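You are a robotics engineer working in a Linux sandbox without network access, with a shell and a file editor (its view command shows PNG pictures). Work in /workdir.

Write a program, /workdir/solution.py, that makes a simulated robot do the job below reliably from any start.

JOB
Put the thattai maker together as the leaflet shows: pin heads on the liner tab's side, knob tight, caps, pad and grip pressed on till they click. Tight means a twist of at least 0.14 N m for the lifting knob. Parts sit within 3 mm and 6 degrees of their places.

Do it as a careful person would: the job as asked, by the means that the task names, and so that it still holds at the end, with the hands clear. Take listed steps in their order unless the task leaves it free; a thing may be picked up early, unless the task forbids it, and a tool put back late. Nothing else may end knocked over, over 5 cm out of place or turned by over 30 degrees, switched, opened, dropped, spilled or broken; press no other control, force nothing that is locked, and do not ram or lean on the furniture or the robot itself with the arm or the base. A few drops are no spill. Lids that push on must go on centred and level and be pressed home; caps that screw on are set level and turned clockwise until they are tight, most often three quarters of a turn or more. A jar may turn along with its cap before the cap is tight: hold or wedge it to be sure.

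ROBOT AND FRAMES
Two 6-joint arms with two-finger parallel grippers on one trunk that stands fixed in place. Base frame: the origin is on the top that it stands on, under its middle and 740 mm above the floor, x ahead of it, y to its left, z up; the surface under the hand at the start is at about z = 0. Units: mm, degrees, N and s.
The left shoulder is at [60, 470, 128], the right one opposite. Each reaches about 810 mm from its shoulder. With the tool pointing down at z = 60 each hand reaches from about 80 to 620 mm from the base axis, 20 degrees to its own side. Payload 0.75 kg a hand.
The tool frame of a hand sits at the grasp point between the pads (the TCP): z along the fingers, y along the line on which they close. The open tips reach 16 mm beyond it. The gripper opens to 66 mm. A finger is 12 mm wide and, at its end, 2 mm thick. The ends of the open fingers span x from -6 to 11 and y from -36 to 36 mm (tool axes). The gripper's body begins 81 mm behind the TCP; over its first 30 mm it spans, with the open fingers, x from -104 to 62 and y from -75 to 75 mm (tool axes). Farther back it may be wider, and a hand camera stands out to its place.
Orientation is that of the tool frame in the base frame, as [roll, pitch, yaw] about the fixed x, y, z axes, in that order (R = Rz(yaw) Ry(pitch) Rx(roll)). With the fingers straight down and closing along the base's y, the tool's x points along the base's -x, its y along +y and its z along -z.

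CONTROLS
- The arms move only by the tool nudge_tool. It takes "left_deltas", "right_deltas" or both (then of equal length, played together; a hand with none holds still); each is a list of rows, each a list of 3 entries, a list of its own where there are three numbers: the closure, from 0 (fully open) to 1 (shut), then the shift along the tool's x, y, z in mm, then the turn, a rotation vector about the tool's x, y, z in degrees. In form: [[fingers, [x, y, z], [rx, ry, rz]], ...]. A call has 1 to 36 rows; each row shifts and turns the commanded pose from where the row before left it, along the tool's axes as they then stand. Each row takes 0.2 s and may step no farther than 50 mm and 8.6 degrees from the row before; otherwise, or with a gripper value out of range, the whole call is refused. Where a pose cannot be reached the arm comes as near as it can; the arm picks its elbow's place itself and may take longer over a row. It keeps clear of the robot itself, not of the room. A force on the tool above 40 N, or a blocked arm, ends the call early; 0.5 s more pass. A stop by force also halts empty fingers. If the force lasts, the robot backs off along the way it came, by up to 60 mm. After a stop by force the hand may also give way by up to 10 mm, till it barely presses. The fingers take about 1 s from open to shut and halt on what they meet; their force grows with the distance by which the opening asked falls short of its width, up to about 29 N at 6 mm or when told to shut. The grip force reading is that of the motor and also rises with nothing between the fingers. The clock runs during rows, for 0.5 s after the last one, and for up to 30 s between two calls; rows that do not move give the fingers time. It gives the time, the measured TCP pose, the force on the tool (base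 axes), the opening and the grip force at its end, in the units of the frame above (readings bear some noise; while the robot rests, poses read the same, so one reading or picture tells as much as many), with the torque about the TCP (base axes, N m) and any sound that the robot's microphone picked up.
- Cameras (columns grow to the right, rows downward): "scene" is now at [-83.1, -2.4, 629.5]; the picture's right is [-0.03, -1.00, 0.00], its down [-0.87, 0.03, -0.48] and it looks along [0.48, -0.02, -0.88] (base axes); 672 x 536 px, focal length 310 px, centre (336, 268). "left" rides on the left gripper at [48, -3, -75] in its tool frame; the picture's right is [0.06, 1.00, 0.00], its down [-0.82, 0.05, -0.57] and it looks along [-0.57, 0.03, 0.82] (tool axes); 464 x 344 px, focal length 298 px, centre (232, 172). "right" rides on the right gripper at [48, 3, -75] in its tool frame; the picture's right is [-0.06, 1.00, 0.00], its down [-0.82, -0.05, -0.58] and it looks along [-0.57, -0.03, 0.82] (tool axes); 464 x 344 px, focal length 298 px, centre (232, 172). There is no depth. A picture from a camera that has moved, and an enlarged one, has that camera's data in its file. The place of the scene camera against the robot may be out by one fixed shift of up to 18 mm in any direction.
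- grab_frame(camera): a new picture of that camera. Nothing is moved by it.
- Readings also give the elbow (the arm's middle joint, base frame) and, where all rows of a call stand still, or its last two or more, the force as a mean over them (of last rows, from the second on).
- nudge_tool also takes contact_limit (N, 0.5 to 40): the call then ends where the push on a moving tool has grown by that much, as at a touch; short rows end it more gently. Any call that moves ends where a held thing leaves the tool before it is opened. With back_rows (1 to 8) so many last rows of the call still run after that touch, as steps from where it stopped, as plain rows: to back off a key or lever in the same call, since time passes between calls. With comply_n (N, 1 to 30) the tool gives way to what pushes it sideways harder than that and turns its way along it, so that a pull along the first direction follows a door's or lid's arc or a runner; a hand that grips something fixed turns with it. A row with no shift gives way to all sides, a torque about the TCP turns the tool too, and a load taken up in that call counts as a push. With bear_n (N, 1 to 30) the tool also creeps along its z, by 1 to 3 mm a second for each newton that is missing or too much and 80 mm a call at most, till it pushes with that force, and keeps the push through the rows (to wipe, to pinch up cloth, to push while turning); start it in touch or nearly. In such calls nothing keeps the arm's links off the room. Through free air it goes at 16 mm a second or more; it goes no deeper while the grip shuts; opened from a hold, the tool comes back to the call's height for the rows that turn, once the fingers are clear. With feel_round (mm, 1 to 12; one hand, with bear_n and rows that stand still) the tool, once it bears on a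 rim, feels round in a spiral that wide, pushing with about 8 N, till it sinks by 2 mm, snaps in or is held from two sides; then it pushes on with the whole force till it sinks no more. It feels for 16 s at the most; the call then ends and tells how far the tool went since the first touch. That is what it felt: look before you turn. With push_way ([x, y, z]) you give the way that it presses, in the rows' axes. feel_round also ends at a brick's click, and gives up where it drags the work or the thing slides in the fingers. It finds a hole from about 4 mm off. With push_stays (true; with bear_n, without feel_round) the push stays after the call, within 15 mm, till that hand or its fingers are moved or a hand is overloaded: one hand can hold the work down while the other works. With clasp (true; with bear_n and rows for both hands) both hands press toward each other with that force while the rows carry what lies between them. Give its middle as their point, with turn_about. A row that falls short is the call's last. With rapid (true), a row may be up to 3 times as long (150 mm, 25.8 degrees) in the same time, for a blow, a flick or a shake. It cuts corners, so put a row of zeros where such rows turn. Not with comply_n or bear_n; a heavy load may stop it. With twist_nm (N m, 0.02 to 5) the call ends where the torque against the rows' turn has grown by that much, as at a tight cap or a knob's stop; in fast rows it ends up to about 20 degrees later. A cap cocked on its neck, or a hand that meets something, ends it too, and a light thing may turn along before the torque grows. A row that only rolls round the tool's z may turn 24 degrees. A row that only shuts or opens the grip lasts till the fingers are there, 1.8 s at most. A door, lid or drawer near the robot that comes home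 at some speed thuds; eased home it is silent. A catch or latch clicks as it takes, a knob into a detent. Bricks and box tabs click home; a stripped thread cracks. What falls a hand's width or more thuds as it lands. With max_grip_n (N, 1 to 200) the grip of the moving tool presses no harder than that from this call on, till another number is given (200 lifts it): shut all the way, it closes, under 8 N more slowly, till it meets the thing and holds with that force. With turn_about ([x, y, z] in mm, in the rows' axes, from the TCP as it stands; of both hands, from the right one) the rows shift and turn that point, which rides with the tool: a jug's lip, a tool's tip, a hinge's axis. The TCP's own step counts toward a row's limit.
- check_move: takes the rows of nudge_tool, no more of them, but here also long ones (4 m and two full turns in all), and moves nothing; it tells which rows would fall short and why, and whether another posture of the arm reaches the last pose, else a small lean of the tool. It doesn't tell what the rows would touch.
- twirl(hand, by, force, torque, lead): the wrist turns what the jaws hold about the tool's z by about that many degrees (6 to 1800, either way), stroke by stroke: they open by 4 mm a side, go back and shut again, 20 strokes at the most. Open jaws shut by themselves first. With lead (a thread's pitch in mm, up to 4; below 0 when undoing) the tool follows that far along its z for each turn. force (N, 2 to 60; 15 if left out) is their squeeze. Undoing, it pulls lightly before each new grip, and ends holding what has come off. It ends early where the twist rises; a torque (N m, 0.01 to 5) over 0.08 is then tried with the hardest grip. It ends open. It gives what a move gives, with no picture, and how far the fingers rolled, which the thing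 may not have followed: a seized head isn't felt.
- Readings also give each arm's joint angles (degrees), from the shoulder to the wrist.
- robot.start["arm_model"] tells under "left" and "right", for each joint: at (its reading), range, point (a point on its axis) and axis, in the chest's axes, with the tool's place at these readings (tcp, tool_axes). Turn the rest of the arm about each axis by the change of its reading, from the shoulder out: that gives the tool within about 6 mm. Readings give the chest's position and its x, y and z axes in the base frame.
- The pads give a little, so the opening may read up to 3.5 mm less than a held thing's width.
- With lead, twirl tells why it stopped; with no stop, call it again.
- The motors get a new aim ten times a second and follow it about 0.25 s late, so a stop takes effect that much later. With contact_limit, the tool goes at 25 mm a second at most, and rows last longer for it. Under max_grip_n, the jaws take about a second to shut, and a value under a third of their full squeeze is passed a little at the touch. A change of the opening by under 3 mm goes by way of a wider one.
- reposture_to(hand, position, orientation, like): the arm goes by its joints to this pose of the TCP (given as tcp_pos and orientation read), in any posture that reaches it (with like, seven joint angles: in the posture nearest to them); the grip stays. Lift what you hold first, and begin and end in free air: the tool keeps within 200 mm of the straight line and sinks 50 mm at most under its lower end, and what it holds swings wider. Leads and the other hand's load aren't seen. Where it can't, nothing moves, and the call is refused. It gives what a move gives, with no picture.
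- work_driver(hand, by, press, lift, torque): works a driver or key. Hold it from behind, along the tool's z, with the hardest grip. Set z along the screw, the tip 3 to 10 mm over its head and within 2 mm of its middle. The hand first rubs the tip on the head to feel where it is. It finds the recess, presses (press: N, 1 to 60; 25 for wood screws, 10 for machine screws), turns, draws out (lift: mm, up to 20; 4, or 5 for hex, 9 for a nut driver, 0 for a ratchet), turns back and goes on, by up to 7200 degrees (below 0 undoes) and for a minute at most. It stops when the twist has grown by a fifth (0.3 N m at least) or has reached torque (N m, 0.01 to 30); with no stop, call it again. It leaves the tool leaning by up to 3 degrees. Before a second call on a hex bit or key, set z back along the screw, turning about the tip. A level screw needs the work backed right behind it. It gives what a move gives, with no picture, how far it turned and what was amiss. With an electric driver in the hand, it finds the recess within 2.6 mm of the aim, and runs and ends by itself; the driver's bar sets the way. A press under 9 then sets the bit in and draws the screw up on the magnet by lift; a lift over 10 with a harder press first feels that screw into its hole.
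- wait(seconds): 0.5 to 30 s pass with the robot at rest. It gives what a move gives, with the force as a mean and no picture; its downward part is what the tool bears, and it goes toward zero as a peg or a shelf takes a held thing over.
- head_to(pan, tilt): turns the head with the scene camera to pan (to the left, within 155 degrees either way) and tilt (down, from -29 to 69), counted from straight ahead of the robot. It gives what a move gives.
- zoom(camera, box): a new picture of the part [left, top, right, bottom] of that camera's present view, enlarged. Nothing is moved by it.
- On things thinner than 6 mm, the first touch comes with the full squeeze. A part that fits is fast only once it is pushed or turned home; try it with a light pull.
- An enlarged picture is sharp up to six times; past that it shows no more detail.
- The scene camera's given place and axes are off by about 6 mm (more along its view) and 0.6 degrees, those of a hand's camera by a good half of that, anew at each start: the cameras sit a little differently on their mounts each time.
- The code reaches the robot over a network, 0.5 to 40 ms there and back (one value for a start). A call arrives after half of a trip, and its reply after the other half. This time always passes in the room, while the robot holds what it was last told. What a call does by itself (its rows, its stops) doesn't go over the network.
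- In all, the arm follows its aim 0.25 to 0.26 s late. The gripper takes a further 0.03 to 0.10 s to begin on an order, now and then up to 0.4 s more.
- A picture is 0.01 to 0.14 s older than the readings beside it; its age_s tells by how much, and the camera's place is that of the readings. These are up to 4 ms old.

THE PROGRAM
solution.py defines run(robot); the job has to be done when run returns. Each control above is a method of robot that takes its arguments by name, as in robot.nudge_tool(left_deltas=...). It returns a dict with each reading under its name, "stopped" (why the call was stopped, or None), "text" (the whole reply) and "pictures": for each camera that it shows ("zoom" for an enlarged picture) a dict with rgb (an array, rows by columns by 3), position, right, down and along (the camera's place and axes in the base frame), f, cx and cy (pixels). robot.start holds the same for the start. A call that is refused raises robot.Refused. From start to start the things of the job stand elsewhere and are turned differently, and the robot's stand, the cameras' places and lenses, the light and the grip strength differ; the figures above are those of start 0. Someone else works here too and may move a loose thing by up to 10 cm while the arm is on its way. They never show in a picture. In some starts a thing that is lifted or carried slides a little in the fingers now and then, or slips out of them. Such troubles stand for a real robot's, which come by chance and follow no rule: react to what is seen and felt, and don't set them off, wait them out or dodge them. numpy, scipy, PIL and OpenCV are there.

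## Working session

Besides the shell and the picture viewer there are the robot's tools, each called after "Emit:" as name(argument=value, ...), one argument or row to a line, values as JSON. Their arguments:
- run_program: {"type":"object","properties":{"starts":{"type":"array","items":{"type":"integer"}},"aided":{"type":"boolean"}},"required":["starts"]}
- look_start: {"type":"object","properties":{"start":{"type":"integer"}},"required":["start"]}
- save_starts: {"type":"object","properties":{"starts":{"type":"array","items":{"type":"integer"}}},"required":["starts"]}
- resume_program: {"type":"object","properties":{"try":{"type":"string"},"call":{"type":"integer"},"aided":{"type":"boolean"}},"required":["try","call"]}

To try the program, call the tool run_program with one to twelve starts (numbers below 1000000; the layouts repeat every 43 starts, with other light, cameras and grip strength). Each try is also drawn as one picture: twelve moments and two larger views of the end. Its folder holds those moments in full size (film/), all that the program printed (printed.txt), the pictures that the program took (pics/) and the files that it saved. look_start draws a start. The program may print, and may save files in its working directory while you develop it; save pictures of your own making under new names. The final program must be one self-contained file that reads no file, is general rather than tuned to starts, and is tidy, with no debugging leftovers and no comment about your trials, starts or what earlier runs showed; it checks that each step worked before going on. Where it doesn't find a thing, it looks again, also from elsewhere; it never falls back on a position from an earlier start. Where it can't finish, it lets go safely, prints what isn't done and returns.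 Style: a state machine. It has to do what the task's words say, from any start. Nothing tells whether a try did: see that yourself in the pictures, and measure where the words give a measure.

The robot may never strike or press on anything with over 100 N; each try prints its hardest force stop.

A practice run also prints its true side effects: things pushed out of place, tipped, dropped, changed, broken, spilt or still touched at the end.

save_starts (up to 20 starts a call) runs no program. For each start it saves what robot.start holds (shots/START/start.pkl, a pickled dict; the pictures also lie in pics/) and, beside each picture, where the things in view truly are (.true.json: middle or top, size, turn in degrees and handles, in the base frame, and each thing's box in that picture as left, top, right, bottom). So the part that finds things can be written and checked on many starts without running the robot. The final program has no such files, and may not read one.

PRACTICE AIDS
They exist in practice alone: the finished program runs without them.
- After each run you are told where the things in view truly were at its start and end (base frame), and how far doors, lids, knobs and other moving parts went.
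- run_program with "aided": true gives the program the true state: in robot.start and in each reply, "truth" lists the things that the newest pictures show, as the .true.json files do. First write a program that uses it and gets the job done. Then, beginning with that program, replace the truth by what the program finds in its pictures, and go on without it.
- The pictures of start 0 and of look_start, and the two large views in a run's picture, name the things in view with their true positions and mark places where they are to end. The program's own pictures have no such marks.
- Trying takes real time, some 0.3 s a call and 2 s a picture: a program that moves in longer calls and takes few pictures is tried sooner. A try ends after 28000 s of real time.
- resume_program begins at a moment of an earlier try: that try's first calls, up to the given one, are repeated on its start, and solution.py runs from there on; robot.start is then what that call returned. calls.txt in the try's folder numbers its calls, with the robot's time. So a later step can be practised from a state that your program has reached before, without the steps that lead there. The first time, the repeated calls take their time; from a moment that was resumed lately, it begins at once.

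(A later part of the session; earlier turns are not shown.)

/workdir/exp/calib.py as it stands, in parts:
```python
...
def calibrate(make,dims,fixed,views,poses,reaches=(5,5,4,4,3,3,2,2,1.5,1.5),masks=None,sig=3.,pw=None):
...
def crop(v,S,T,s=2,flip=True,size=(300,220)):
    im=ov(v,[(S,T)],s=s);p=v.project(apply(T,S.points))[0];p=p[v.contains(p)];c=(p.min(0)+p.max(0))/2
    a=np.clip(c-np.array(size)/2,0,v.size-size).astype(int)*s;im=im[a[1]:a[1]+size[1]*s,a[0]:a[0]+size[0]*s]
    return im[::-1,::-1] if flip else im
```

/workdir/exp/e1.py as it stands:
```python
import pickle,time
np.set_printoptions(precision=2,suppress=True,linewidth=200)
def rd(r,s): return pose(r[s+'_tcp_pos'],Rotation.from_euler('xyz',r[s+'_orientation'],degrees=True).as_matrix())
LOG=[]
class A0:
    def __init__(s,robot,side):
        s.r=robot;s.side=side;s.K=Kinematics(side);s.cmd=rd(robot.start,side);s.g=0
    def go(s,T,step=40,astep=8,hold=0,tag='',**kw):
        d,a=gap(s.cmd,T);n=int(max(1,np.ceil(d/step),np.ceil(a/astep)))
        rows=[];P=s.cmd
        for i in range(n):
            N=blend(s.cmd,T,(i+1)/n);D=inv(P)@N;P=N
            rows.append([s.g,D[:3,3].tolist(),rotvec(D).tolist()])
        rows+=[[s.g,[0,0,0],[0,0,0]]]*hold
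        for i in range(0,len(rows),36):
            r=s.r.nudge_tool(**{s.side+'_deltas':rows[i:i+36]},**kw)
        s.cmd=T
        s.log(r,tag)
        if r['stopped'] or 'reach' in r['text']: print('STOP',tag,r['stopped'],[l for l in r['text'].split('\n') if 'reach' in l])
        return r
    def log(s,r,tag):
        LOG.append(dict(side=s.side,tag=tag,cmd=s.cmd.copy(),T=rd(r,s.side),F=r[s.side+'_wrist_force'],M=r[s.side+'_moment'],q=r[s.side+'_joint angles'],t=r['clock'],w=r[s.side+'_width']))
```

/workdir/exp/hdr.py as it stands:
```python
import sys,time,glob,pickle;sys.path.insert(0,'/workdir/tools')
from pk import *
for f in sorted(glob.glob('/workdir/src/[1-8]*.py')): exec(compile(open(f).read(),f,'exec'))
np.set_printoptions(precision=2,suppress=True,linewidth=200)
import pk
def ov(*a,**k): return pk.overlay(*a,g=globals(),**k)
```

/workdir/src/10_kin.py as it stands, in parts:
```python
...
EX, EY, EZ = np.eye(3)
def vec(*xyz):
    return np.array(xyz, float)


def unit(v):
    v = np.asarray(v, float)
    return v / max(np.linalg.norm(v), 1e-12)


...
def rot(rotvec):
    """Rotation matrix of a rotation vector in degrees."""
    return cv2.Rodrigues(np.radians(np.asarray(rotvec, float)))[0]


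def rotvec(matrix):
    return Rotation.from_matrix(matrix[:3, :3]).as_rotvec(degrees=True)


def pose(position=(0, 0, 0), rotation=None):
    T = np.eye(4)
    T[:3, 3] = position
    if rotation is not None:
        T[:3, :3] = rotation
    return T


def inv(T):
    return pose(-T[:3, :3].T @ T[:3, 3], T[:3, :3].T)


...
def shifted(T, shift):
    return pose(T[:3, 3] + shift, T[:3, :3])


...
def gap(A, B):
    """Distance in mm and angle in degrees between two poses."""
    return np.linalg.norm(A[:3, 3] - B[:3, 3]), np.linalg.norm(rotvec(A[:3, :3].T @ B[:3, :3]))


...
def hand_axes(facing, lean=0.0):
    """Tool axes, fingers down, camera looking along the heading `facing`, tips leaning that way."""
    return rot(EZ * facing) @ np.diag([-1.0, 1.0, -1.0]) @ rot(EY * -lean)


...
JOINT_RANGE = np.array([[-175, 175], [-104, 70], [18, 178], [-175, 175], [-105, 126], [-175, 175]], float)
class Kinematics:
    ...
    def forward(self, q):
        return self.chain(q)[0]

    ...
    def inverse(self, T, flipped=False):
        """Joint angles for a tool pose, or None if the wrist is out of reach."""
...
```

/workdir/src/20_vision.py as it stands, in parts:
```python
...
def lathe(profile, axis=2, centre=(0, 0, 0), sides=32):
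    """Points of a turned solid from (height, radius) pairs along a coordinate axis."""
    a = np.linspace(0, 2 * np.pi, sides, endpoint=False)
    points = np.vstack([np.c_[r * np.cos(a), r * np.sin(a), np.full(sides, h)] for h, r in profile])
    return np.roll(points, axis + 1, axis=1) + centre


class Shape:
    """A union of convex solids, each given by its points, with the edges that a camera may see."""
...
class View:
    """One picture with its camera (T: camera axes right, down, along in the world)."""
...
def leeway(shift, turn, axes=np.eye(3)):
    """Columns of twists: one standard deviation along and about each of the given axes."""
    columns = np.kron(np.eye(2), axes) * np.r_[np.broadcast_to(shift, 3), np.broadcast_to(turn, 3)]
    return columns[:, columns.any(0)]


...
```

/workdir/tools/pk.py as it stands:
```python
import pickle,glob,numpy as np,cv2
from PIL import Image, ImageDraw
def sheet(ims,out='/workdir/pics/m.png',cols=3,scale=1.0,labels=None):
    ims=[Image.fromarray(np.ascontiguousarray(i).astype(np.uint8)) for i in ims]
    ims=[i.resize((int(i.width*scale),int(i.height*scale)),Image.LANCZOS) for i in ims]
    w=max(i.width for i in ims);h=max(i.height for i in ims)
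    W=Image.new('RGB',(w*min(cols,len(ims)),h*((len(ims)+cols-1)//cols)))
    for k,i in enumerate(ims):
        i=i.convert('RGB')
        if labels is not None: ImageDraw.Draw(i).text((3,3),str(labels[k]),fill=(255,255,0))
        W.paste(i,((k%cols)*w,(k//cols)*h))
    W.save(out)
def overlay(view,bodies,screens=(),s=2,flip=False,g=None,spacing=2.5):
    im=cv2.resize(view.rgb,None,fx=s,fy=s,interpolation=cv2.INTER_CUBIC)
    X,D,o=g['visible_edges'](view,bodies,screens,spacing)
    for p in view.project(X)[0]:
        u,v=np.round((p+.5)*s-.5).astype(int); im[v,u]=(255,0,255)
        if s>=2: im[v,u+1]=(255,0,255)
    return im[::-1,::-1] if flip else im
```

View /workdir/pics/m.png

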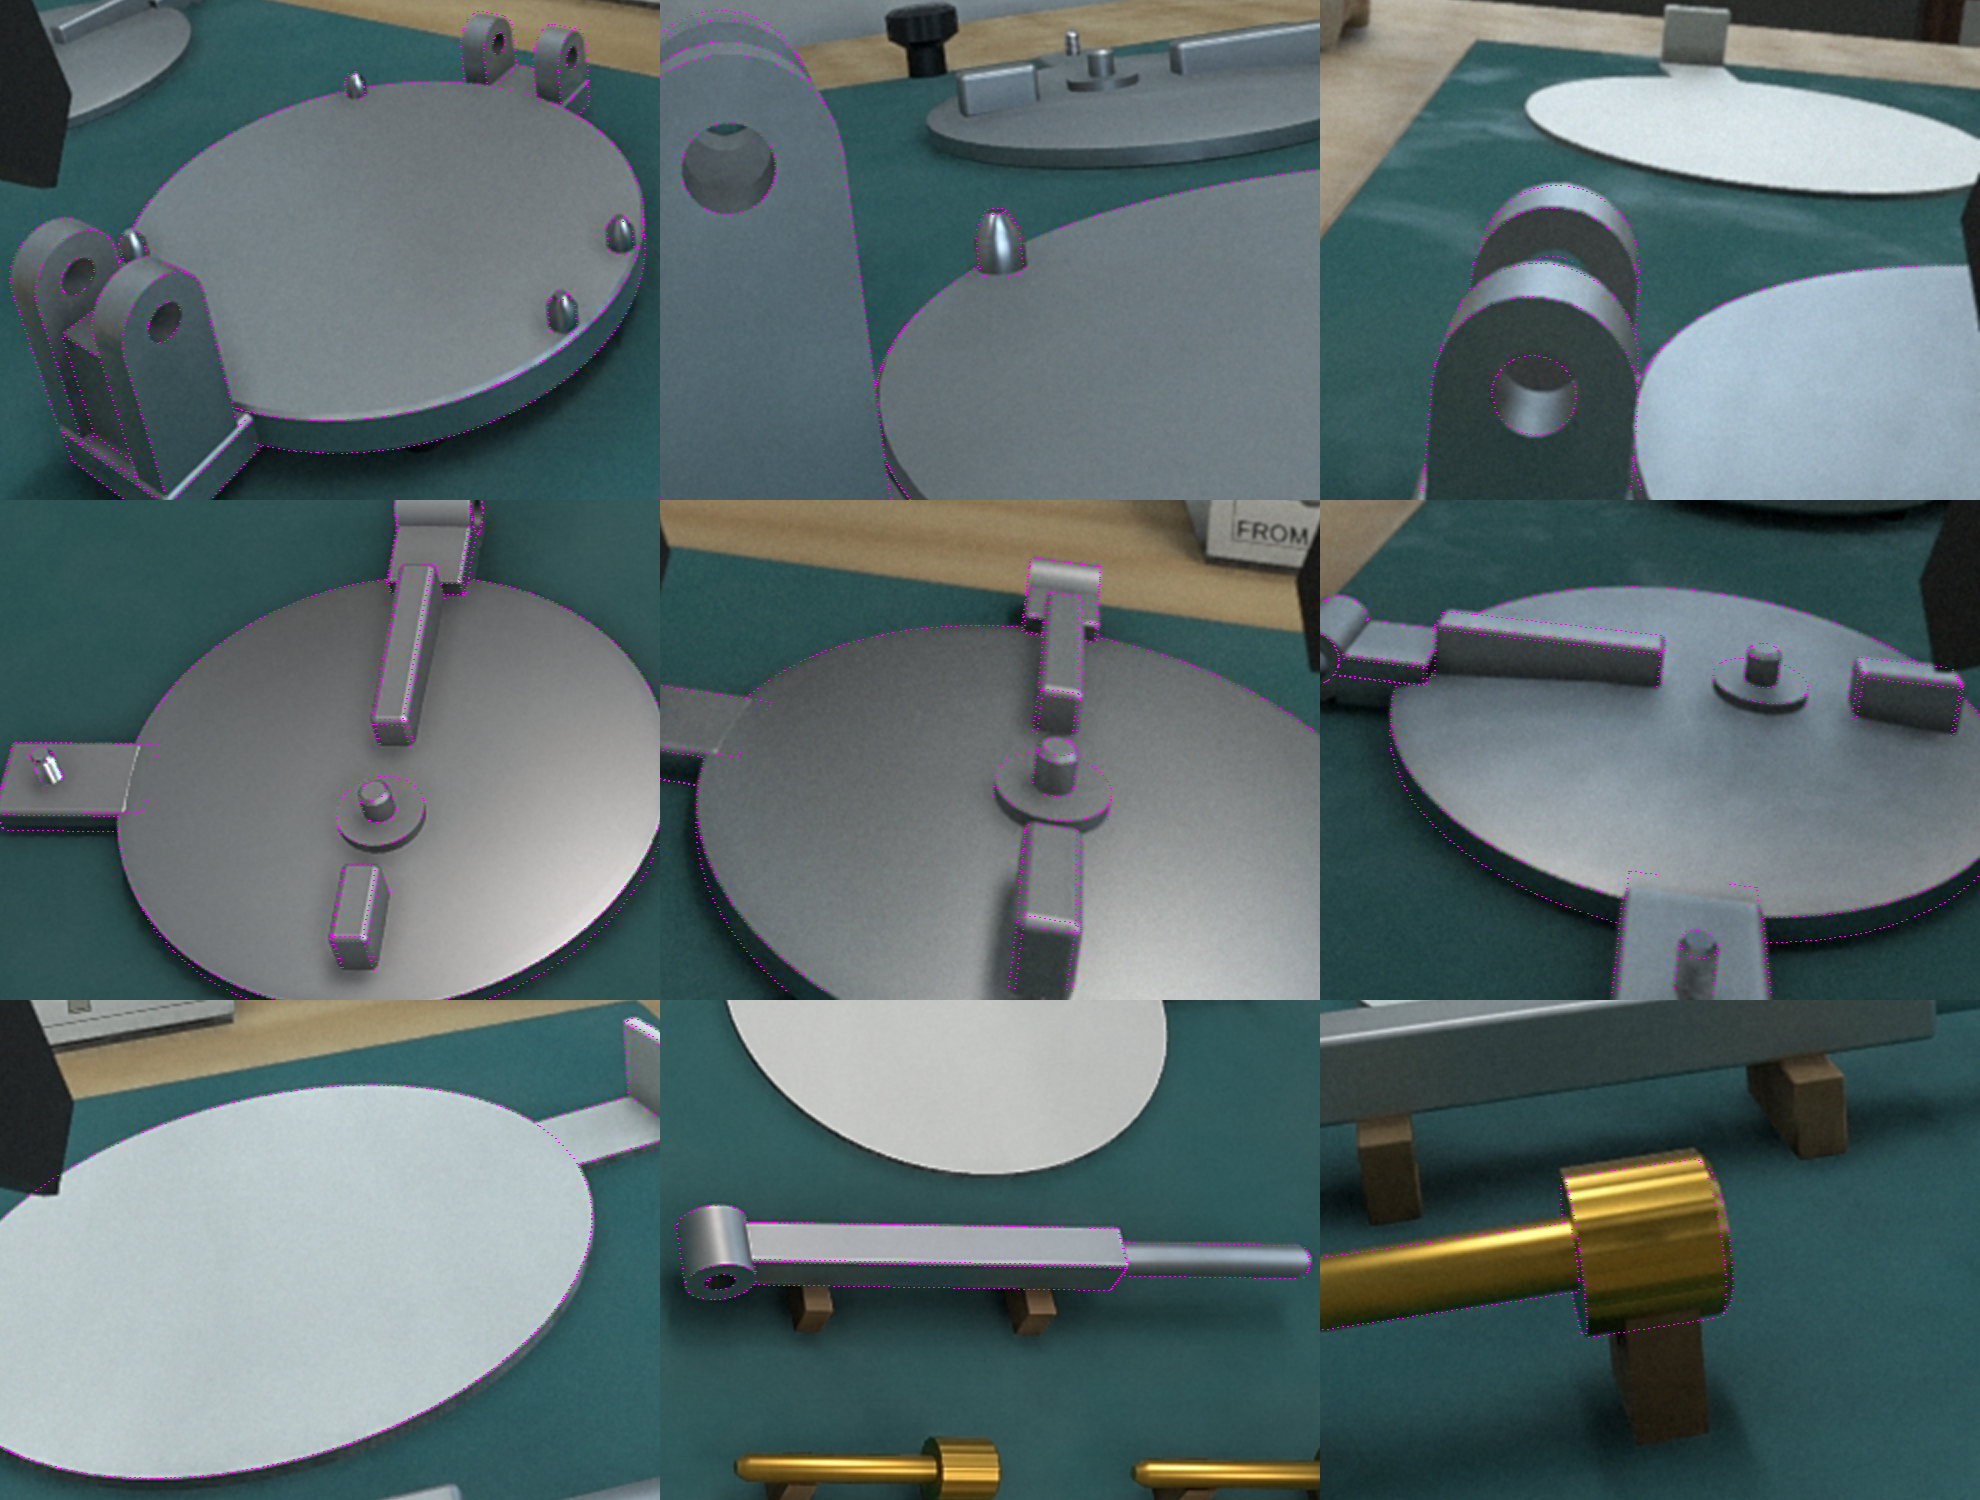

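```bash
cd /workdir
cat > exp/e3m.py <<'E'
PICS=[]
def proj(p,X):
    d=np.array(X)-p['position']
    return p['cx']+p['f']*d@p['right']/(d@p['along']), p['cy']+p['f']*d@p['down']/(d@p['along'])
def run(robot):
    R=A0(robot,'right');L=A0(robot,'left')
    R.go(pose((330,-450,250),hand_axes(20)));L.go(pose((330,430,250),hand_axes(-20)))
    robot.head_to(pan=0,tilt=58)
    r=robot.grab_frame(camera='scene');p=r['pictures']['scene'];TR=r['truth']
    PICS.append(dict(tag='scene',pic=p))
    th={t['name']:np.array(t['centre']) for t in TR[::-1]}
    def zs(X,h,tag,**k):
        u,v=proj(p,X);u=int(u);v=int(v);h=int(max(56,h*p['f']/253))
        PICS.append(dict(tag=tag,pic=robot.zoom(camera='scene',box=[max(0,u-h),max(0,v-int(h*.8)),min(672,u+h),v+int(h*.8)])['pictures']['zoom'],**k))
    zs((280,0,0),230,'board');zs((280,230,0),130,'L');zs((280,-230,0),130,'R')
    for t in TR:
        if t['name'].split()[0] not in('teal','checked','thattai'): zs(t['centre'],max(t['size'])/3.5,t['name'],truth=t)
    rng=np.random.default_rng(1)
    def snap(A,r,tag):
        g=robot.grab_frame(camera=A.side)
        PICS.append(dict(tag=tag,side=A.side,T=rd(r,A.side),cmd=A.cmd,w=r[A.side+'_width'],pic=g['pictures'][A.side]))
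    for A,m in((R,1),(L,-1)):
        n=0
        while n<22:
            T=pose((rng.uniform(180,420),-m*rng.uniform(20,330),rng.uniform(125,150)),rot(EY*rng.uniform(-12,12))@hand_axes(m*rng.choice([90,90,90,45,0,135,180]),rng.choice([0,0,20,20,35])))
            q=A.K.inverse(T)
            if q is None or (q<JOINT_RANGE[:,0]).any() or (q>JOINT_RANGE[:,1]).any() or q[1]<-10 or q[4]<25 or abs(q[5])>150: continue
            n+=1
            if gap(A.cmd,T)[1]>100: A.go(pose((300,-m*150,150),hand_axes(90*m,0)))
            snap(A,A.go(T,hold=2),'pose')
            if n%7==0:
                for s in(1,-1):
                    A.go(A.K.forward(q+s*2.5*vec(1,1,-1,1,1,1)));snap(A,A.go(T,hold=2),'back')
        T=pose((250,-m*150,330),hand_axes(90*m,0))
        A.go(T)
        zs(T[:3,3]+EZ*50,100,'hand',side=A.side,T=LOG[-1]['T'])
        T=pose(th['hinged base']+vec(0,-m*50,60),hand_axes(90*m,0));A.go(T)
        for g in(0,.35,.7,1):
            A.g=g;A.go(T);snap(A,A.go(T,hold=3),'fing')
        A.g=0
        A.go(shifted(A.cmd,EZ*100));A.go(pose((330,-430*m,250),hand_axes(20*m)))
    pickle.dump((PICS,LOG,TR),open('log.pkl','wb'))
E
cat src/10_kin.py exp/e1.py exp/e3m.py > solution.py
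```

```text
(no output)
```

Emit:
run_program(
  starts=[2,7,23,29,27],
  aided=true,
)

```text
start 2: the program ran to its end; ended at 178 s after 181 calls; force stops 0; side effects: none; picture: runs/011_start2/film.png
truly, at the start (base frame, mm): hinged base middle [324.0, -24.0, 47.0], turned -90.0 degrees; liner disc middle [371.0, -328.0, 24.0], turned -89.0 degrees; top plate middle [309.0, 209.0, 23.0], turned -175.0 degrees; lever arm middle [257.0, -266.0, 32.0], turned -180.0 degrees; hinge pin middle [186.0, -216.0, 32.0], turned 90.0 degrees; hinge pin middle [187.0, -326.0, 32.0], turned 90.0 degrees; pressure pad middle [91.0, 323.0, 7.0], turned -109.0 degrees; lifting knob middle [225.0, 407.0, 14.0], turned -11.0 degrees; hand grip middle [183.0, 211.0, 34.0], turned -90.0 degrees; pin cap middle [229.0, 94.0, 32.0], turned -90.0 degrees; pin cap middle [174.0, 94.0, 32.0], turned -90.0 degrees; teal parts board middle [305.0, -24.0, 16.0], turned -90.0 degrees; thattai maker leaflet middle [614.0, -18.0, 133.0], turned -88.0 degrees
truly, at the end (base frame, mm): hinged base middle [324.0, -24.0, 47.0], turned -90.0 degrees; liner disc middle [371.0, -328.0, 24.0], turned -89.0 degrees; top plate middle [309.0, 209.0, 23.0], turned -175.0 degrees; lever arm middle [257.0, -266.0, 32.0], turned -180.0 degrees; hinge pin middle [186.0, -216.0, 32.0], turned 90.0 degrees; hinge pin middle [187.0, -326.0, 32.0], turned 90.0 degrees; pressure pad middle [91.0, 323.0, 7.0], turned -109.0 degrees; lifting knob middle [225.0, 407.0, 14.0], turned -11.0 degrees; hand grip middle [183.0, 211.0, 34.0], turned -90.0 degrees; pin cap middle [229.0, 94.0, 32.0], turned -90.0 degrees; pin cap middle [174.0, 94.0, 32.0], turned -90.0 degrees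; checked cloth middle [599.0, -399.0, 16.0], its own corners [[633.0, -364.0, 1.0], [575.0, -300.0, 3.0], [542.0, -469.0, 7.0], [697.0, -483.0, 1.0]], 29% lying open

start 7: the program ran to its end; ended at 185 s after 181 calls; force stops 0; side effects: none; picture: runs/011_start7/film.png
truly, at the start (base frame, mm): hinged base middle [324.0, -20.0, 47.0], turned -90.0 degrees; liner disc middle [357.0, -274.0, 24.0], turned -84.0 degrees; top plate middle [387.0, 192.0, 23.0], turned -6.0 degrees; lever arm middle [255.0, -261.0, 32.0], turned 180.0 degrees; hinge pin middle [185.0, -211.0, 32.0], turned 90.0 degrees; hinge pin middle [185.0, -321.0, 32.0], turned 90.0 degrees; pressure pad middle [129.0, 331.0, 11.0], turned -81.0 degrees; lifting knob middle [85.0, 254.0, 14.0], turned 77.0 degrees; hand grip middle [185.0, 216.0, 34.0], turned -90.0 degrees; pin cap middle [230.0, 99.0, 32.0], turned -90.0 degrees; pin cap middle [175.0, 99.0, 32.0], turned -90.0 degrees; teal parts board middle [305.0, -20.0, 16.0], turned -90.0 degrees; thattai maker leaflet middle [624.0, -57.0, 133.0], turned -91.0 degrees
truly, at the end (base frame, mm): hinged base middle [324.0, -20.0, 47.0], turned -90.0 degrees; liner disc middle [357.0, -274.0, 24.0], turned -84.0 degrees; top plate middle [387.0, 192.0, 23.0], turned -6.0 degrees; lever arm middle [255.0, -261.0, 32.0], turned 180.0 degrees; hinge pin middle [185.0, -211.0, 32.0], turned 90.0 degrees; hinge pin middle [185.0, -321.0, 32.0], turned 90.0 degrees; pressure pad middle [129.0, 331.0, 11.0], turned -81.0 degrees; lifting knob middle [85.0, 254.0, 14.0], turned 77.0 degrees; hand grip middle [185.0, 216.0, 34.0], turned -90.0 degrees; pin cap middle [230.0, 99.0, 32.0], turned -90.0 degrees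; pin cap middle [175.0, 99.0, 32.0], turned -90.0 degrees; checked cloth middle [599.0, -399.0, 16.0], its own corners [[633.0, -364.0, 1.0], [575.0, -300.0, 3.0], [542.0, -469.0, 7.0], [697.0, -483.0, 1.0]], 29% lying open

start 23: the program ran to its end; ended at 182 s after 181 calls; force stops 0; side effects: none; picture: runs/011_start23/film.png
truly, at the start (base frame, mm): hinged base middle [318.0, 3.0, 47.0], turned -90.0 degrees; liner disc middle [371.0, -361.0, 24.0], turned -89.0 degrees; top plate middle [370.0, 253.0, 23.0], turned -25.0 degrees; lever arm middle [247.0, -237.0, 32.0], turned 180.0 degrees; hinge pin middle [178.0, -187.0, 32.0], turned 89.0 degrees; hinge pin middle [177.0, -297.0, 32.0], turned 89.0 degrees; pressure pad middle [217.0, 315.0, 19.0], turned -137.0 degrees; lifting knob middle [90.0, 311.0, 14.0], turned -95.0 degrees; hand grip middle [181.0, 240.0, 34.0], turned -91.0 degrees; pin cap middle [225.0, 123.0, 32.0], turned -90.0 degrees; pin cap middle [170.0, 123.0, 32.0], turned -90.0 degrees; checked cloth middle [599.0, -399.0, 16.0], its own corners [[633.0, -364.0, 1.0], [575.0, -300.0, 3.0], [542.0, -469.0, 7.0], [697.0, -483.0, 1.0]], 29% lying open; teal parts board middle [299.0, 3.0, 16.0], turned -90.0 degrees
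truly, at the end (base frame, mm): hinged base middle [318.0, 3.0, 47.0], turned -90.0 degrees; liner disc middle [371.0, -361.0, 24.0], turned -89.0 degrees; top plate middle [370.0, 253.0, 23.0], turned -25.0 degrees; lever arm middle [247.0, -237.0, 32.0], turned 180.0 degrees; hinge pin middle [178.0, -187.0, 32.0], turned 89.0 degrees; hinge pin middle [177.0, -297.0, 32.0], turned 89.0 degrees; pressure pad middle [217.0, 315.0, 19.0], turned -137.0 degrees; lifting knob middle [90.0, 311.0, 14.0], turned -95.0 degrees; hand grip middle [181.0, 240.0, 34.0], turned -91.0 degrees; pin cap middle [225.0, 123.0, 32.0], turned -90.0 degrees; pin cap middle [170.0, 123.0, 32.0], turned -90.0 degrees; checked cloth middle [599.0, -399.0, 16.0], its own corners [[633.0, -364.0, 1.0], [575.0, -300.0, 3.0], [542.0, -469.0, 7.0], [697.0, -483.0, 1.0]], 29% lying open

start 29: the program ran to its end; ended at 179 s after 181 calls; force stops 0; side effects: none; picture: runs/011_start29/film.png
truly, at the start (base frame, mm): hinged base middle [336.0, 9.0, 47.0], turned -90.0 degrees; liner disc middle [381.0, -296.0, 24.0], turned 172.0 degrees; top plate middle [387.0, 265.0, 23.0], turned -90.0 degrees; lever arm middle [265.0, -231.0, 32.0], turned 180.0 degrees; hinge pin middle [196.0, -181.0, 32.0], turned 89.0 degrees; hinge pin middle [195.0, -291.0, 32.0], turned 89.0 degrees; pressure pad middle [82.0, 270.0, 7.0], turned 0.0 degrees; lifting knob middle [132.0, 366.0, 14.0], turned 42.0 degrees; hand grip middle [198.0, 246.0, 34.0], turned -90.0 degrees; pin cap middle [242.0, 129.0, 32.0], turned -90.0 degrees; pin cap middle [187.0, 129.0, 32.0], turned -90.0 degrees; teal parts board middle [317.0, 10.0, 16.0], turned -90.0 degrees; thattai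 maker leaflet middle [619.0, 38.0, 133.0], turned -91.0 degrees
truly, at the end (base frame, mm): hinged base middle [336.0, 9.0, 47.0], turned -90.0 degrees; liner disc middle [381.0, -296.0, 24.0], turned 172.0 degrees; top plate middle [387.0, 265.0, 23.0], turned -90.0 degrees; lever arm middle [265.0, -231.0, 32.0], turned 180.0 degrees; hinge pin middle [196.0, -181.0, 32.0], turned 89.0 degrees; hinge pin middle [195.0, -291.0, 32.0], turned 89.0 degrees; pressure pad middle [82.0, 270.0, 7.0], turned 0.0 degrees; lifting knob middle [132.0, 366.0, 14.0], turned 42.0 degrees; hand grip middle [198.0, 246.0, 34.0], turned -90.0 degrees; pin cap middle [242.0, 129.0, 32.0], turned -90.0 degrees; pin cap middle [187.0, 129.0, 32.0], turned -90.0 degrees; checked cloth middle [599.0, -349.0, 16.0], its own corners [[633.0, -314.0, 1.0], [575.0, -250.0, 3.0], [542.0, -419.0, 7.0], [697.0, -433.0, 1.0]], 29% lying open

start 27: the program ran to its end; ended at 179 s after 181 calls; force stops 0; side effects: none; picture: runs/011_start27/film.png
truly, at the start (base frame, mm): hinged base middle [310.0, -42.0, 47.0], turned -90.0 degrees; liner disc middle [370.0, -307.0, 24.0], turned -90.0 degrees; top plate middle [362.0, 214.0, 23.0], turned -90.0 degrees; lever arm middle [240.0, -282.0, 32.0], turned 180.0 degrees; hinge pin middle [170.0, -232.0, 32.0], turned 89.0 degrees; hinge pin middle [170.0, -342.0, 32.0], turned 89.0 degrees; pressure pad middle [364.0, 90.0, 19.0], turned -112.0 degrees; lifting knob middle [83.0, 228.0, 14.0], turned -90.0 degrees; hand grip middle [172.0, 195.0, 34.0], turned -90.0 degrees; pin cap middle [217.0, 78.0, 32.0], turned -90.0 degrees; pin cap middle [162.0, 78.0, 32.0], turned -90.0 degrees; teal parts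 board middle [291.0, -41.0, 16.0], turned -90.0 degrees; thattai maker leaflet middle [603.0, 65.0, 133.0], turned -85.0 degrees
truly, at the end (base frame, mm): hinged base middle [310.0, -42.0, 47.0], turned -90.0 degrees; liner disc middle [370.0, -307.0, 24.0], turned -90.0 degrees; top plate middle [362.0, 214.0, 23.0], turned -90.0 degrees; lever arm middle [240.0, -282.0, 32.0], turned 180.0 degrees; hinge pin middle [170.0, -232.0, 32.0], turned 89.0 degrees; hinge pin middle [170.0, -342.0, 32.0], turned 89.0 degrees; pressure pad middle [364.0, 90.0, 19.0], turned -112.0 degrees; lifting knob middle [83.0, 228.0, 14.0], turned -90.0 degrees; hand grip middle [172.0, 195.0, 34.0], turned -90.0 degrees; pin cap middle [217.0, 78.0, 32.0], turned -90.0 degrees; pin cap middle [162.0, 78.0, 32.0], turned -90.0 degrees; checked cloth middle [599.0, -399.0, 16.0], its own corners [[633.0, -364.0, 1.0], [575.0, -300.0, 3.0], [542.0, -469.0, 7.0], [697.0, -483.0, 1.0]], 29% lying open
```

```bash
cd /workdir; cat > /tmp/t.py <<'E'
exec(open('/workdir/exp/hdr.py').read())
ims=[]
def c(im): return cv2.resize(im[168:368,236:436],(330,330),interpolation=cv2.INTER_CUBIC)
for s in [2,7,23,29]:
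    P,L,T=pickle.load(open(f'runs/011_start{s}/log.pkl','rb'))
    ims+=[c(p['pic']['rgb']) for p in P if p['tag'] in ('pressure pad','lifting knob')]
ims+=[c(p['pic']['rgb']) for p in P if p['tag'] in ('pin cap','hinge pin')][1:3]
ims+=[cv2.resize(p['pic']['rgb'][:,68:-68],(330,330)) for p in P if p['tag'] in ('hand',)]
sheet(ims,cols=6)
sheet([p['pic']['rgb'] for p in P if p['tag']=='fing'][:4],out='pics/m2.png',cols=4)
print([p['w'] for p in P if p['tag']=='fing'])
E
python3 /tmp/t.py
```

```text
[65.9, 42.9, 19.8, 0.0, 65.9, 42.9, 19.8, 0.0]
```

View /workdir/pics/m.png

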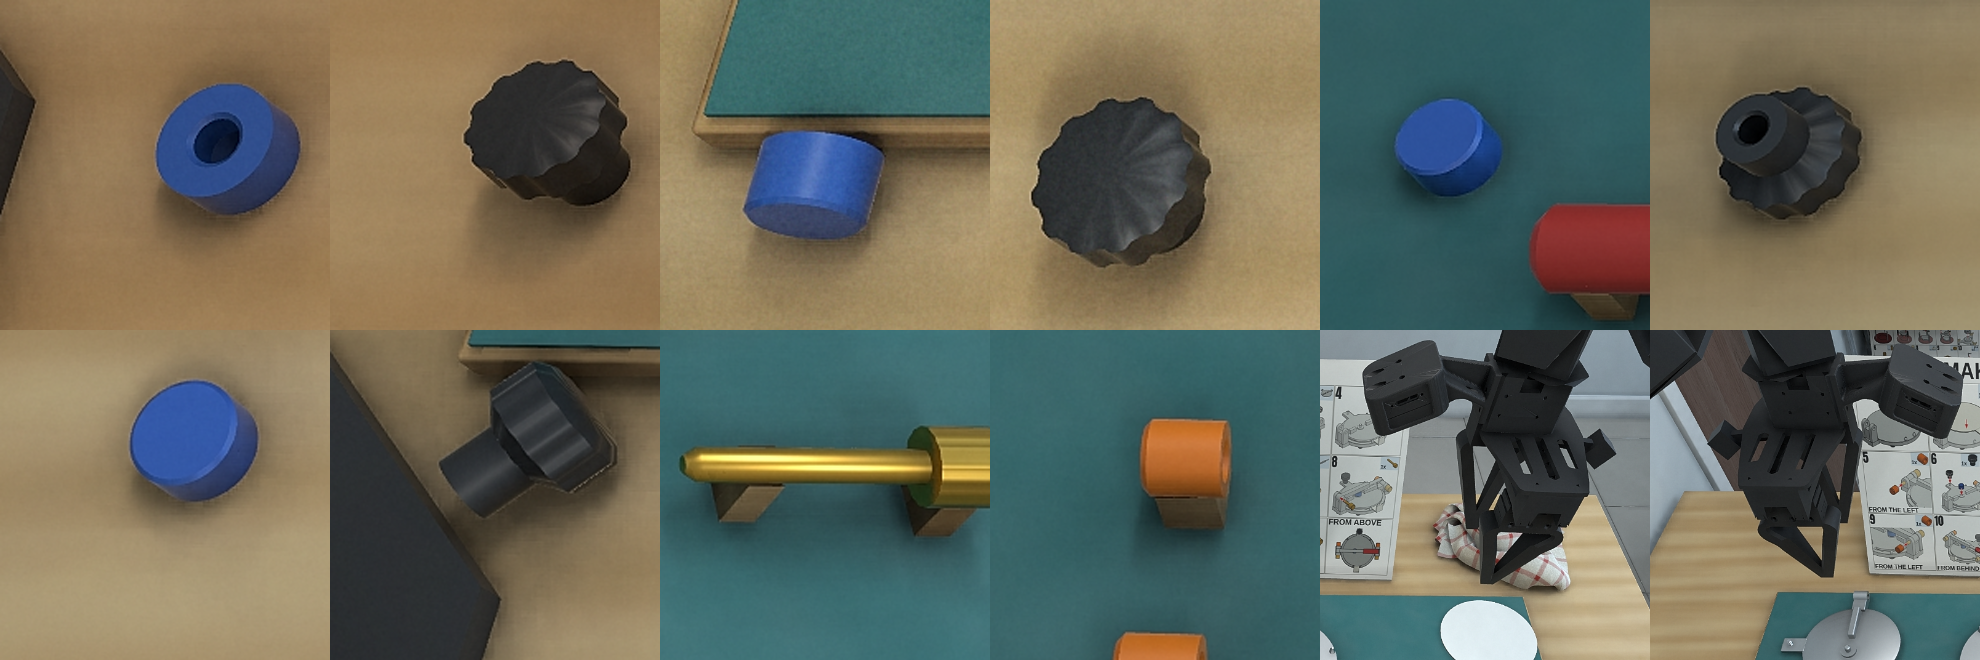

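View /workdir/pics/m2.png

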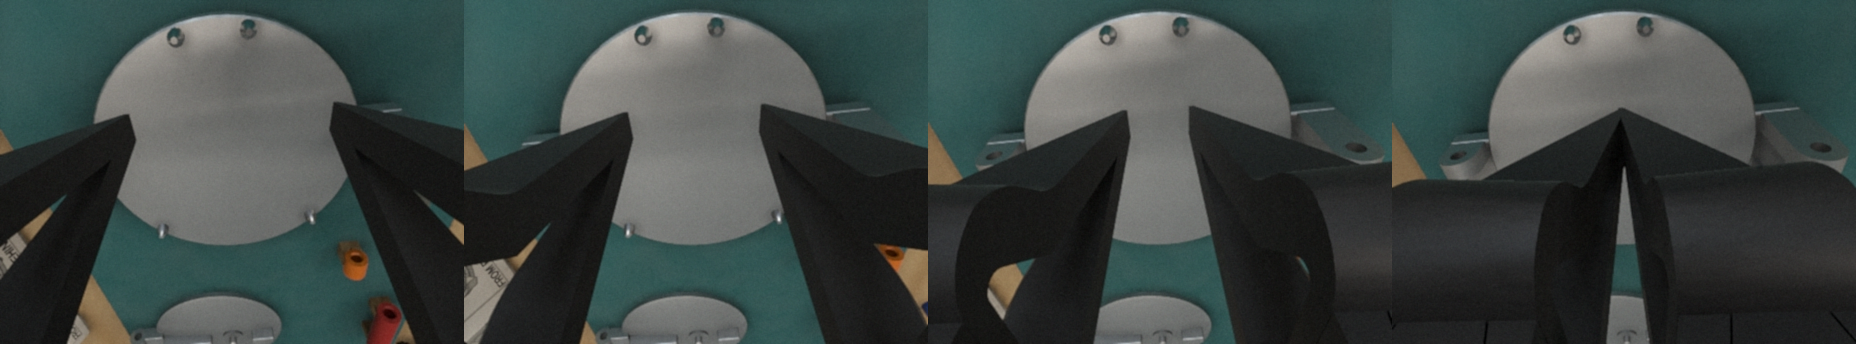

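```bash
cd /workdir && cat > exp/cal2.py <<'E'
exec(open('/workdir/exp/hdr.py').read());exec(open('/workdir/exp/calib.py').read())
D={s:pickle.load(open(f'runs/011_start{s}/log.pkl','rb')) for s in [2,7,23,29,27]}
def axes_z(z):
    z=unit(z);x=unit(np.cross(z,EZ)) if abs(z[2])<.99 else unit(np.cross(EY,z));return np.column_stack([x,np.cross(z,x),z])
MK={'pressure pad':(lambda d:Shape([lathe([(0,11),(14-d['c'],11),(14,11-d['c2'])]),lathe([(-.02,d['rh']),(1,d['rh'])])]),dict(c=1.2,c2=1.2,rh=4.5),14),
'lifting knob':(lambda d:Shape([lathe([(0,d['rs']),(d['h0'],d['rs'])]),lathe([(d['h0'],d['rs']),(d['h1'],d['r']),(d['h2'],d['r']),(28,d['r3'])]),lathe([(-.02,d['rh']),(1,d['rh'])])]),dict(rs=8,h0=13,h1=16,h2=26,r=13.5,r3=6,rh=3.5),28),
'pin cap':(lambda d:Shape([lathe([(0,d['r']),(18-d['c'],d['r']),(18,9-d['c2'])]),lathe([(-.02,d['rh']),(1,d['rh'])])]),dict(r=9,c=1.5,c2=1.5,rh=5),18),
'hand grip':(lambda d:Shape([lathe([(0,d['r']),(72-d['c'],d['r']),(72,11-d['c2'])]),lathe([(-.02,d['rh']),(1,d['rh'])])]),dict(r=11,c=3,c2=3,rh=6),72),
'hinge pin':(lambda d:Shape([lathe([(54,d['r']),(70-d['c3'],d['r']),(70,d['r']-d['c3'])]),lathe([(0,4-d['c2']),(d['c'],4),(54,4)])]),dict(r=8.8,c=3,c2=2,c3=1),70)}
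ims=[]
for n,(mk,d,h) in MK.items():
    V=[];PS=[];S=mk(d)
    for s,(P,L,TR) in D.items():
        for p in P:
            if p['tag']==n:
                t=p['truth'];v=View(p['pic']);c=vec(*t['centre'])
                Z=[EZ] if t['tilt']<5 else [-EZ] if t['tilt']>175 else [EY] if n in('pin cap','hand grip') else [-EY] if n=='hinge pin' else [rot(EZ*a)@EX for a in range(0,360,30)]
                fs=[(Fit(v,[(S,T)],c,leeway((10,10,0),(0,0,10 if len(Z)>1 else 1))),T) for T in [pose(c-z*h/2,axes_z(z)) for z in Z]]
                F,T=max(fs,key=lambda a:a[0].merit);V.append(v);PS.append(F.motion@T)
    print(n);S=calibrate(mk,d,[],V,PS,reaches=(3,3,2,2,1.5,1.5),masks=[np.zeros((536,672),bool)]*len(V),pw=[.02,.02,.05,3,3,3])
    ims+=[crop(v,S,T,s=3,flip=False,size=(110,110)) for v,T in list(zip(V,PS))[:4 if n[0]=='l' else 2]]
sheet(ims,cols=6)
E
python3 exp/cal2.py
cat > exp/cal3.py <<'E'
exec(open('/workdir/exp/hdr.py').read());exec(open('/workdir/exp/calib.py').read())
def rd(r,s): return pose(r[s+'_tcp_pos'],Rotation.from_euler('xyz',r[s+'_orientation'],degrees=True).as_matrix())
# finger corners on the plane y=+-33 from dark silhouette, many starts
def mkf(d,w=66):
    S=[]
    for s in(1,-1):
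        S.append(np.array([(d['a'],0,d['zt']),(d['b'],0,d['zt']),(d['a'],d['t'],d['zt']),(d['b'],d['t'],d['zt']),(d['a2'],0,-20),(d['b2'],0,-20),(d['a3'],d['t2'],-20),(d['b2'],d['t2'],-20)])*(1,s,1)+(0,s*w/2,0))
    return Shape(S)
d=dict(a=6,b=-6,zt=16,t=2,a2=26,b2=-12,a3=26,t2=12)
V=[];PS=[];TT=[]
for i in range(0,44):
    st=pickle.load(open(f'shots/{i}/start.pkl','rb'))
    for s in('left','right'):
        v=View(st['pictures'][s]);v.T=inv(rd(st,s))@v.T
        if i<3: print(v.T[:3].ravel().round(3).tolist())
        F=Fit(v,[(mkf(d),np.eye(4))],vec(0,0,0),leeway(3,0));v.blurred={}
        V.append(v);PS.append(F.motion)
S=calibrate(mkf,d,['a','zt'],V,PS,reaches=(6,6,4,4,3,3,2,2,1.5,1.5),masks=[np.zeros((536,672),bool)]*len(V),pw=[.1,.1,.1,300,300,300])
E_=np.array([np.r_[T[:3,3],rotvec(T)] for T in PS]);print(E_[::2].mean(0),E_[1::2].mean(0),E_.std(0))
sheet([ov(V[i],[(S,PS[i])],s=2) for i in (0,3)],out='pics/m2.png',cols=2)
E
python3 exp/cal3.py
```

```text
pressure pad
scores [0.9  0.87 0.86 0.88 0.84]
c=1.32(±0.4), c2=0.65, rh=4.21
lifting knob
scores [0.67 0.61 0.76 0.76 0.59]
rs=7.95, h0=12.24, h1=16.19, h2=26.45, r=14.11, r3=5.42(±1.7), rh=3.32(±0.3)
pin cap
scores [0.8  0.81 0.85 0.84 0.81 0.82 0.81 0.83 0.81 0.78]
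r=8.82, c=1.50(±3.0), c2=0.02, rh=8.12
hand grip
scores [0.9  0.9  0.88 0.91 0.87]
r=11.02, c=3.02, c2=3.28(±0.4), rh=6.82
hinge pin
scores [0.87 0.85 0.88 0.89 0.74 0.86 0.83 0.85 0.84 0.83]
r=9.12, c=3.16(±0.3), c2=1.98, c3=0.65
[0.06, -0.817, -0.573, 48.25, 0.998, 0.049, 0.035, -3.559, -0.0, -0.575, 0.818, -75.108]
[-0.059, -0.816, -0.575, 47.176, 0.998, -0.049, -0.033, 3.743, -0.001, -0.576, 0.817, -74.482]
[0.06, -0.815, -0.576, 48.279, 0.998, 0.049, 0.034, -2.232, 0.001, -0.577, 0.817, -74.621]
[-0.059, -0.816, -0.575, 47.212, 0.998, -0.049, -0.034, 2.041, -0.001, -0.576, 0.818, -74.336]
[0.059, -0.816, -0.574, 48.874, 0.998, 0.049, 0.034, -3.114, -0.0, -0.575, 0.818, -74.922]
[-0.061, -0.816, -0.575, 46.866, 0.998, -0.05, -0.035, 2.596, 0.0, -0.576, 0.817, -74.163]
scores [0.16 0.24 0.2  0.24 0.23 0.21 0.22 0.2  0.17 0.21 0.17 0.2  0.2  0.21 0.2  0.19 0.22 0.11 0.22 0.21 0.21 0.16 0.17 0.16 0.13 0.27 0.24 0.22 0.17 0.18 0.15 0.23 0.18 0.18 0.21 0.2  0.18 0.2  0.21
 0.16 0.24 0.21 0.2  0.21 0.18 0.15 0.23 0.19 0.14 0.17 0.25 0.23 0.18 0.22 0.19 0.19 0.23 0.2  0.24 0.21 0.23 0.22 0.21 0.2  0.25 0.21 0.22 0.26 0.16 0.16 0.19 0.24 0.22 0.19 0.15 0.21 0.2  0.21
 0.29 0.25 0.24 0.21 0.29 0.17 0.26 0.19 0.23 0.19]
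b=-5.56, t=1.65(±2.6), a2=26.05, b2=-11.95, a3=25.55, t2=12.11
[-1.18  3.71  0.35 -0.01 -0.01  0.03] [-1.32 -4.5  -0.11  0.01  0.   -0.04] [3.73 5.82 3.83 0.09 0.06 0.13]
```

View /workdir/pics/m.png

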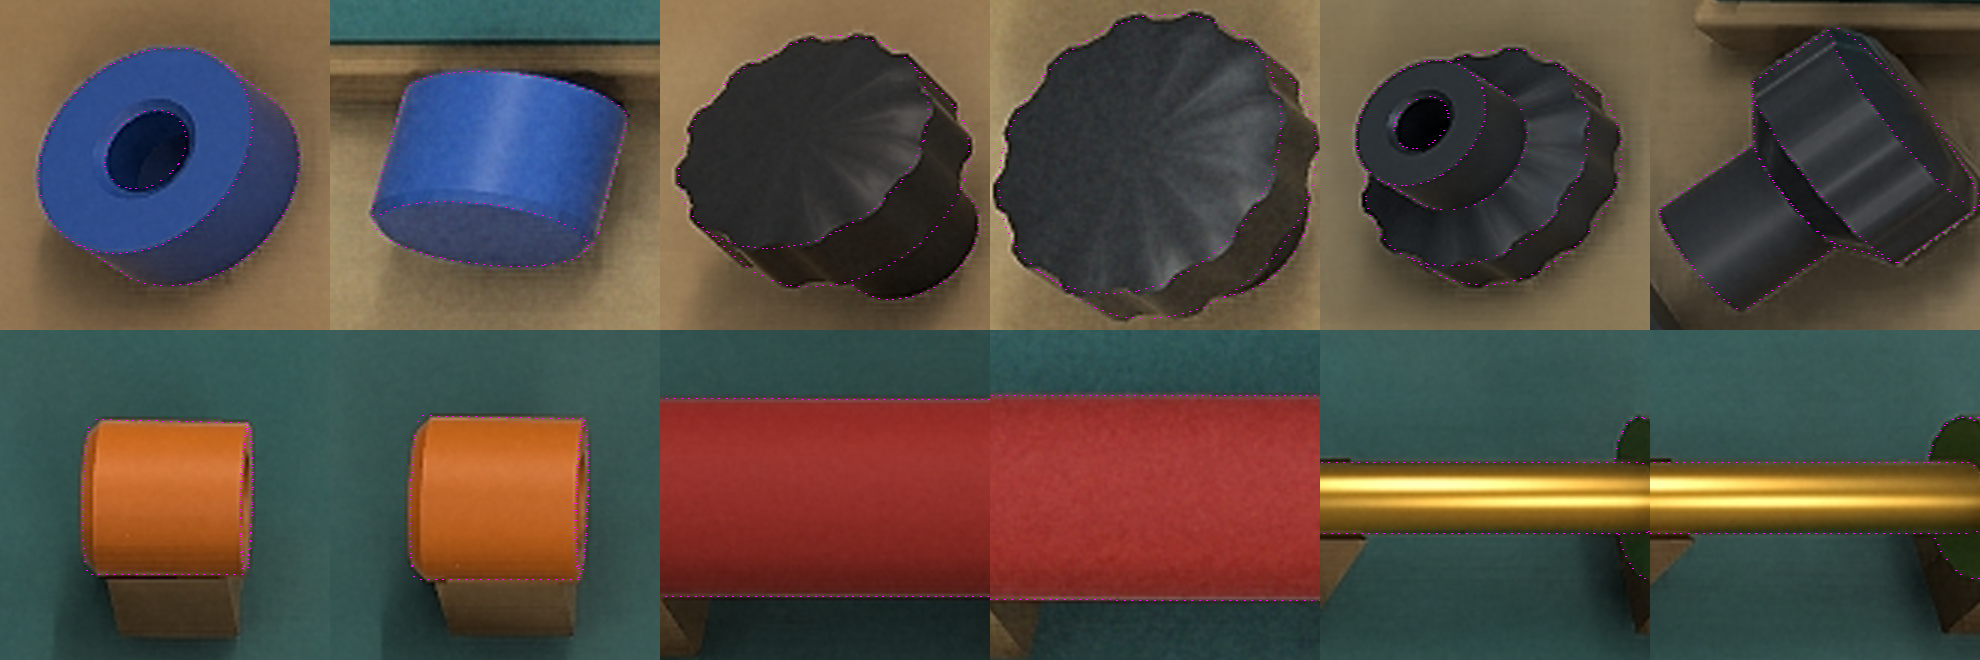

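View /workdir/pics/m2.png

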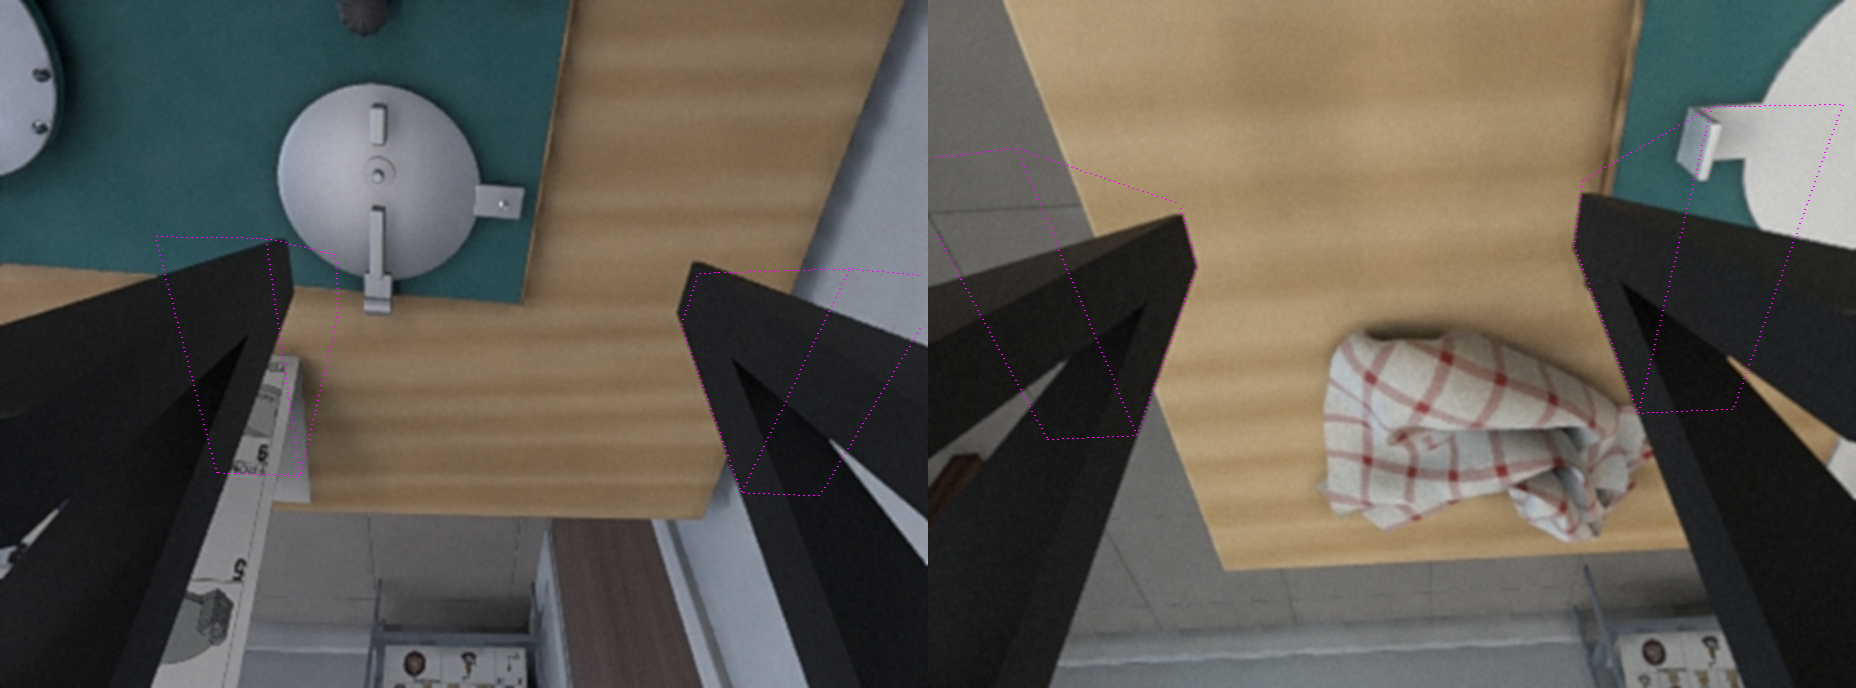

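```bash
cd /workdir && cat > /tmp/t.py <<'E'
exec(open('/workdir/exp/hdr.py').read())
P,L,T=pickle.load(open('runs/011_start29/log.pkl','rb'))
F=[p for p in P if p['tag']=='fing'][:4]
for p in [p for p in P if p['tag']=='pose'][:4]: print((inv(p['T'])@View(p['pic']).T)[:3,3])
v=View(F[0]['pic']);v.T=inv(F[0]['T'])@v.T
def bp(px,y):
    r=v.ray(px);return v.T[:3,3]+r*(y-v.T[1,3])/r[1]
def sym(a,b):  # depth from symmetric pair
    ra,rb=v.ray(a),v.ray(b);return ra/ra[2],rb/rb[2]
for px in[(129,114),(136,140),(60,344),(0,212),(110,160)]: print(px,bp(px,-33))
for px in[(333,101),(330,128),(430,344),(464,180),(356,150)]: print(px,bp(px,33))
for px in[(1127-928,110),(1129-928,137),(1098-928,344),(1060-928,185)]: print(px,bp(px,-9.9))
for px in[(1190-928,106),(1189-928,132),(1232-928,344),(1255-928,178)]: print(px,bp(px,9.9))
sheet([np.clip((p['pic']['rgb']/255.)**.5*1.6*255,0,255) for p in (F[0],F[2])],cols=2,scale=2)
E
python3 /tmp/t.py
```

```text
[ 47.2    2.08 -74.29]
[ 47.62   1.84 -74.48]
[ 47.12   1.98 -74.69]
[ 46.8    2.52 -74.42]
(129, 114) [  9.51 -33.    14.24]
(136, 140) [  0.11 -33.    14.08]
(60, 344) [ -8.44 -33.   -47.66]
(0, 212) [ 19.89 -33.   -42.6 ]
(110, 160) [  5.89 -33.    -7.25]
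(333, 101) [ 8.3  33.   18.42]
(330, 128) [-1.03 33.   17.51]
(430, 344) [ -8.39  33.   -49.54]
(464, 180) [ 20.57  33.   -41.04]
(356, 150) [ 4.17 33.   -5.69]
(199, 110) [11.29 -9.9  10.16]
(201, 137) [ 3.81 -9.9   6.88]
(170, 344) [  1.27  -9.9  -52.79]
(132, 185) [ 28.26  -9.9  -48.83]
(262, 106) [ 7.69  9.9  19.  ]
(261, 132) [-4.21  9.9  23.28]
(304, 344) [  1.21   9.9  -53.32]
(327, 178) [ 30.46   9.9  -52.11]
```

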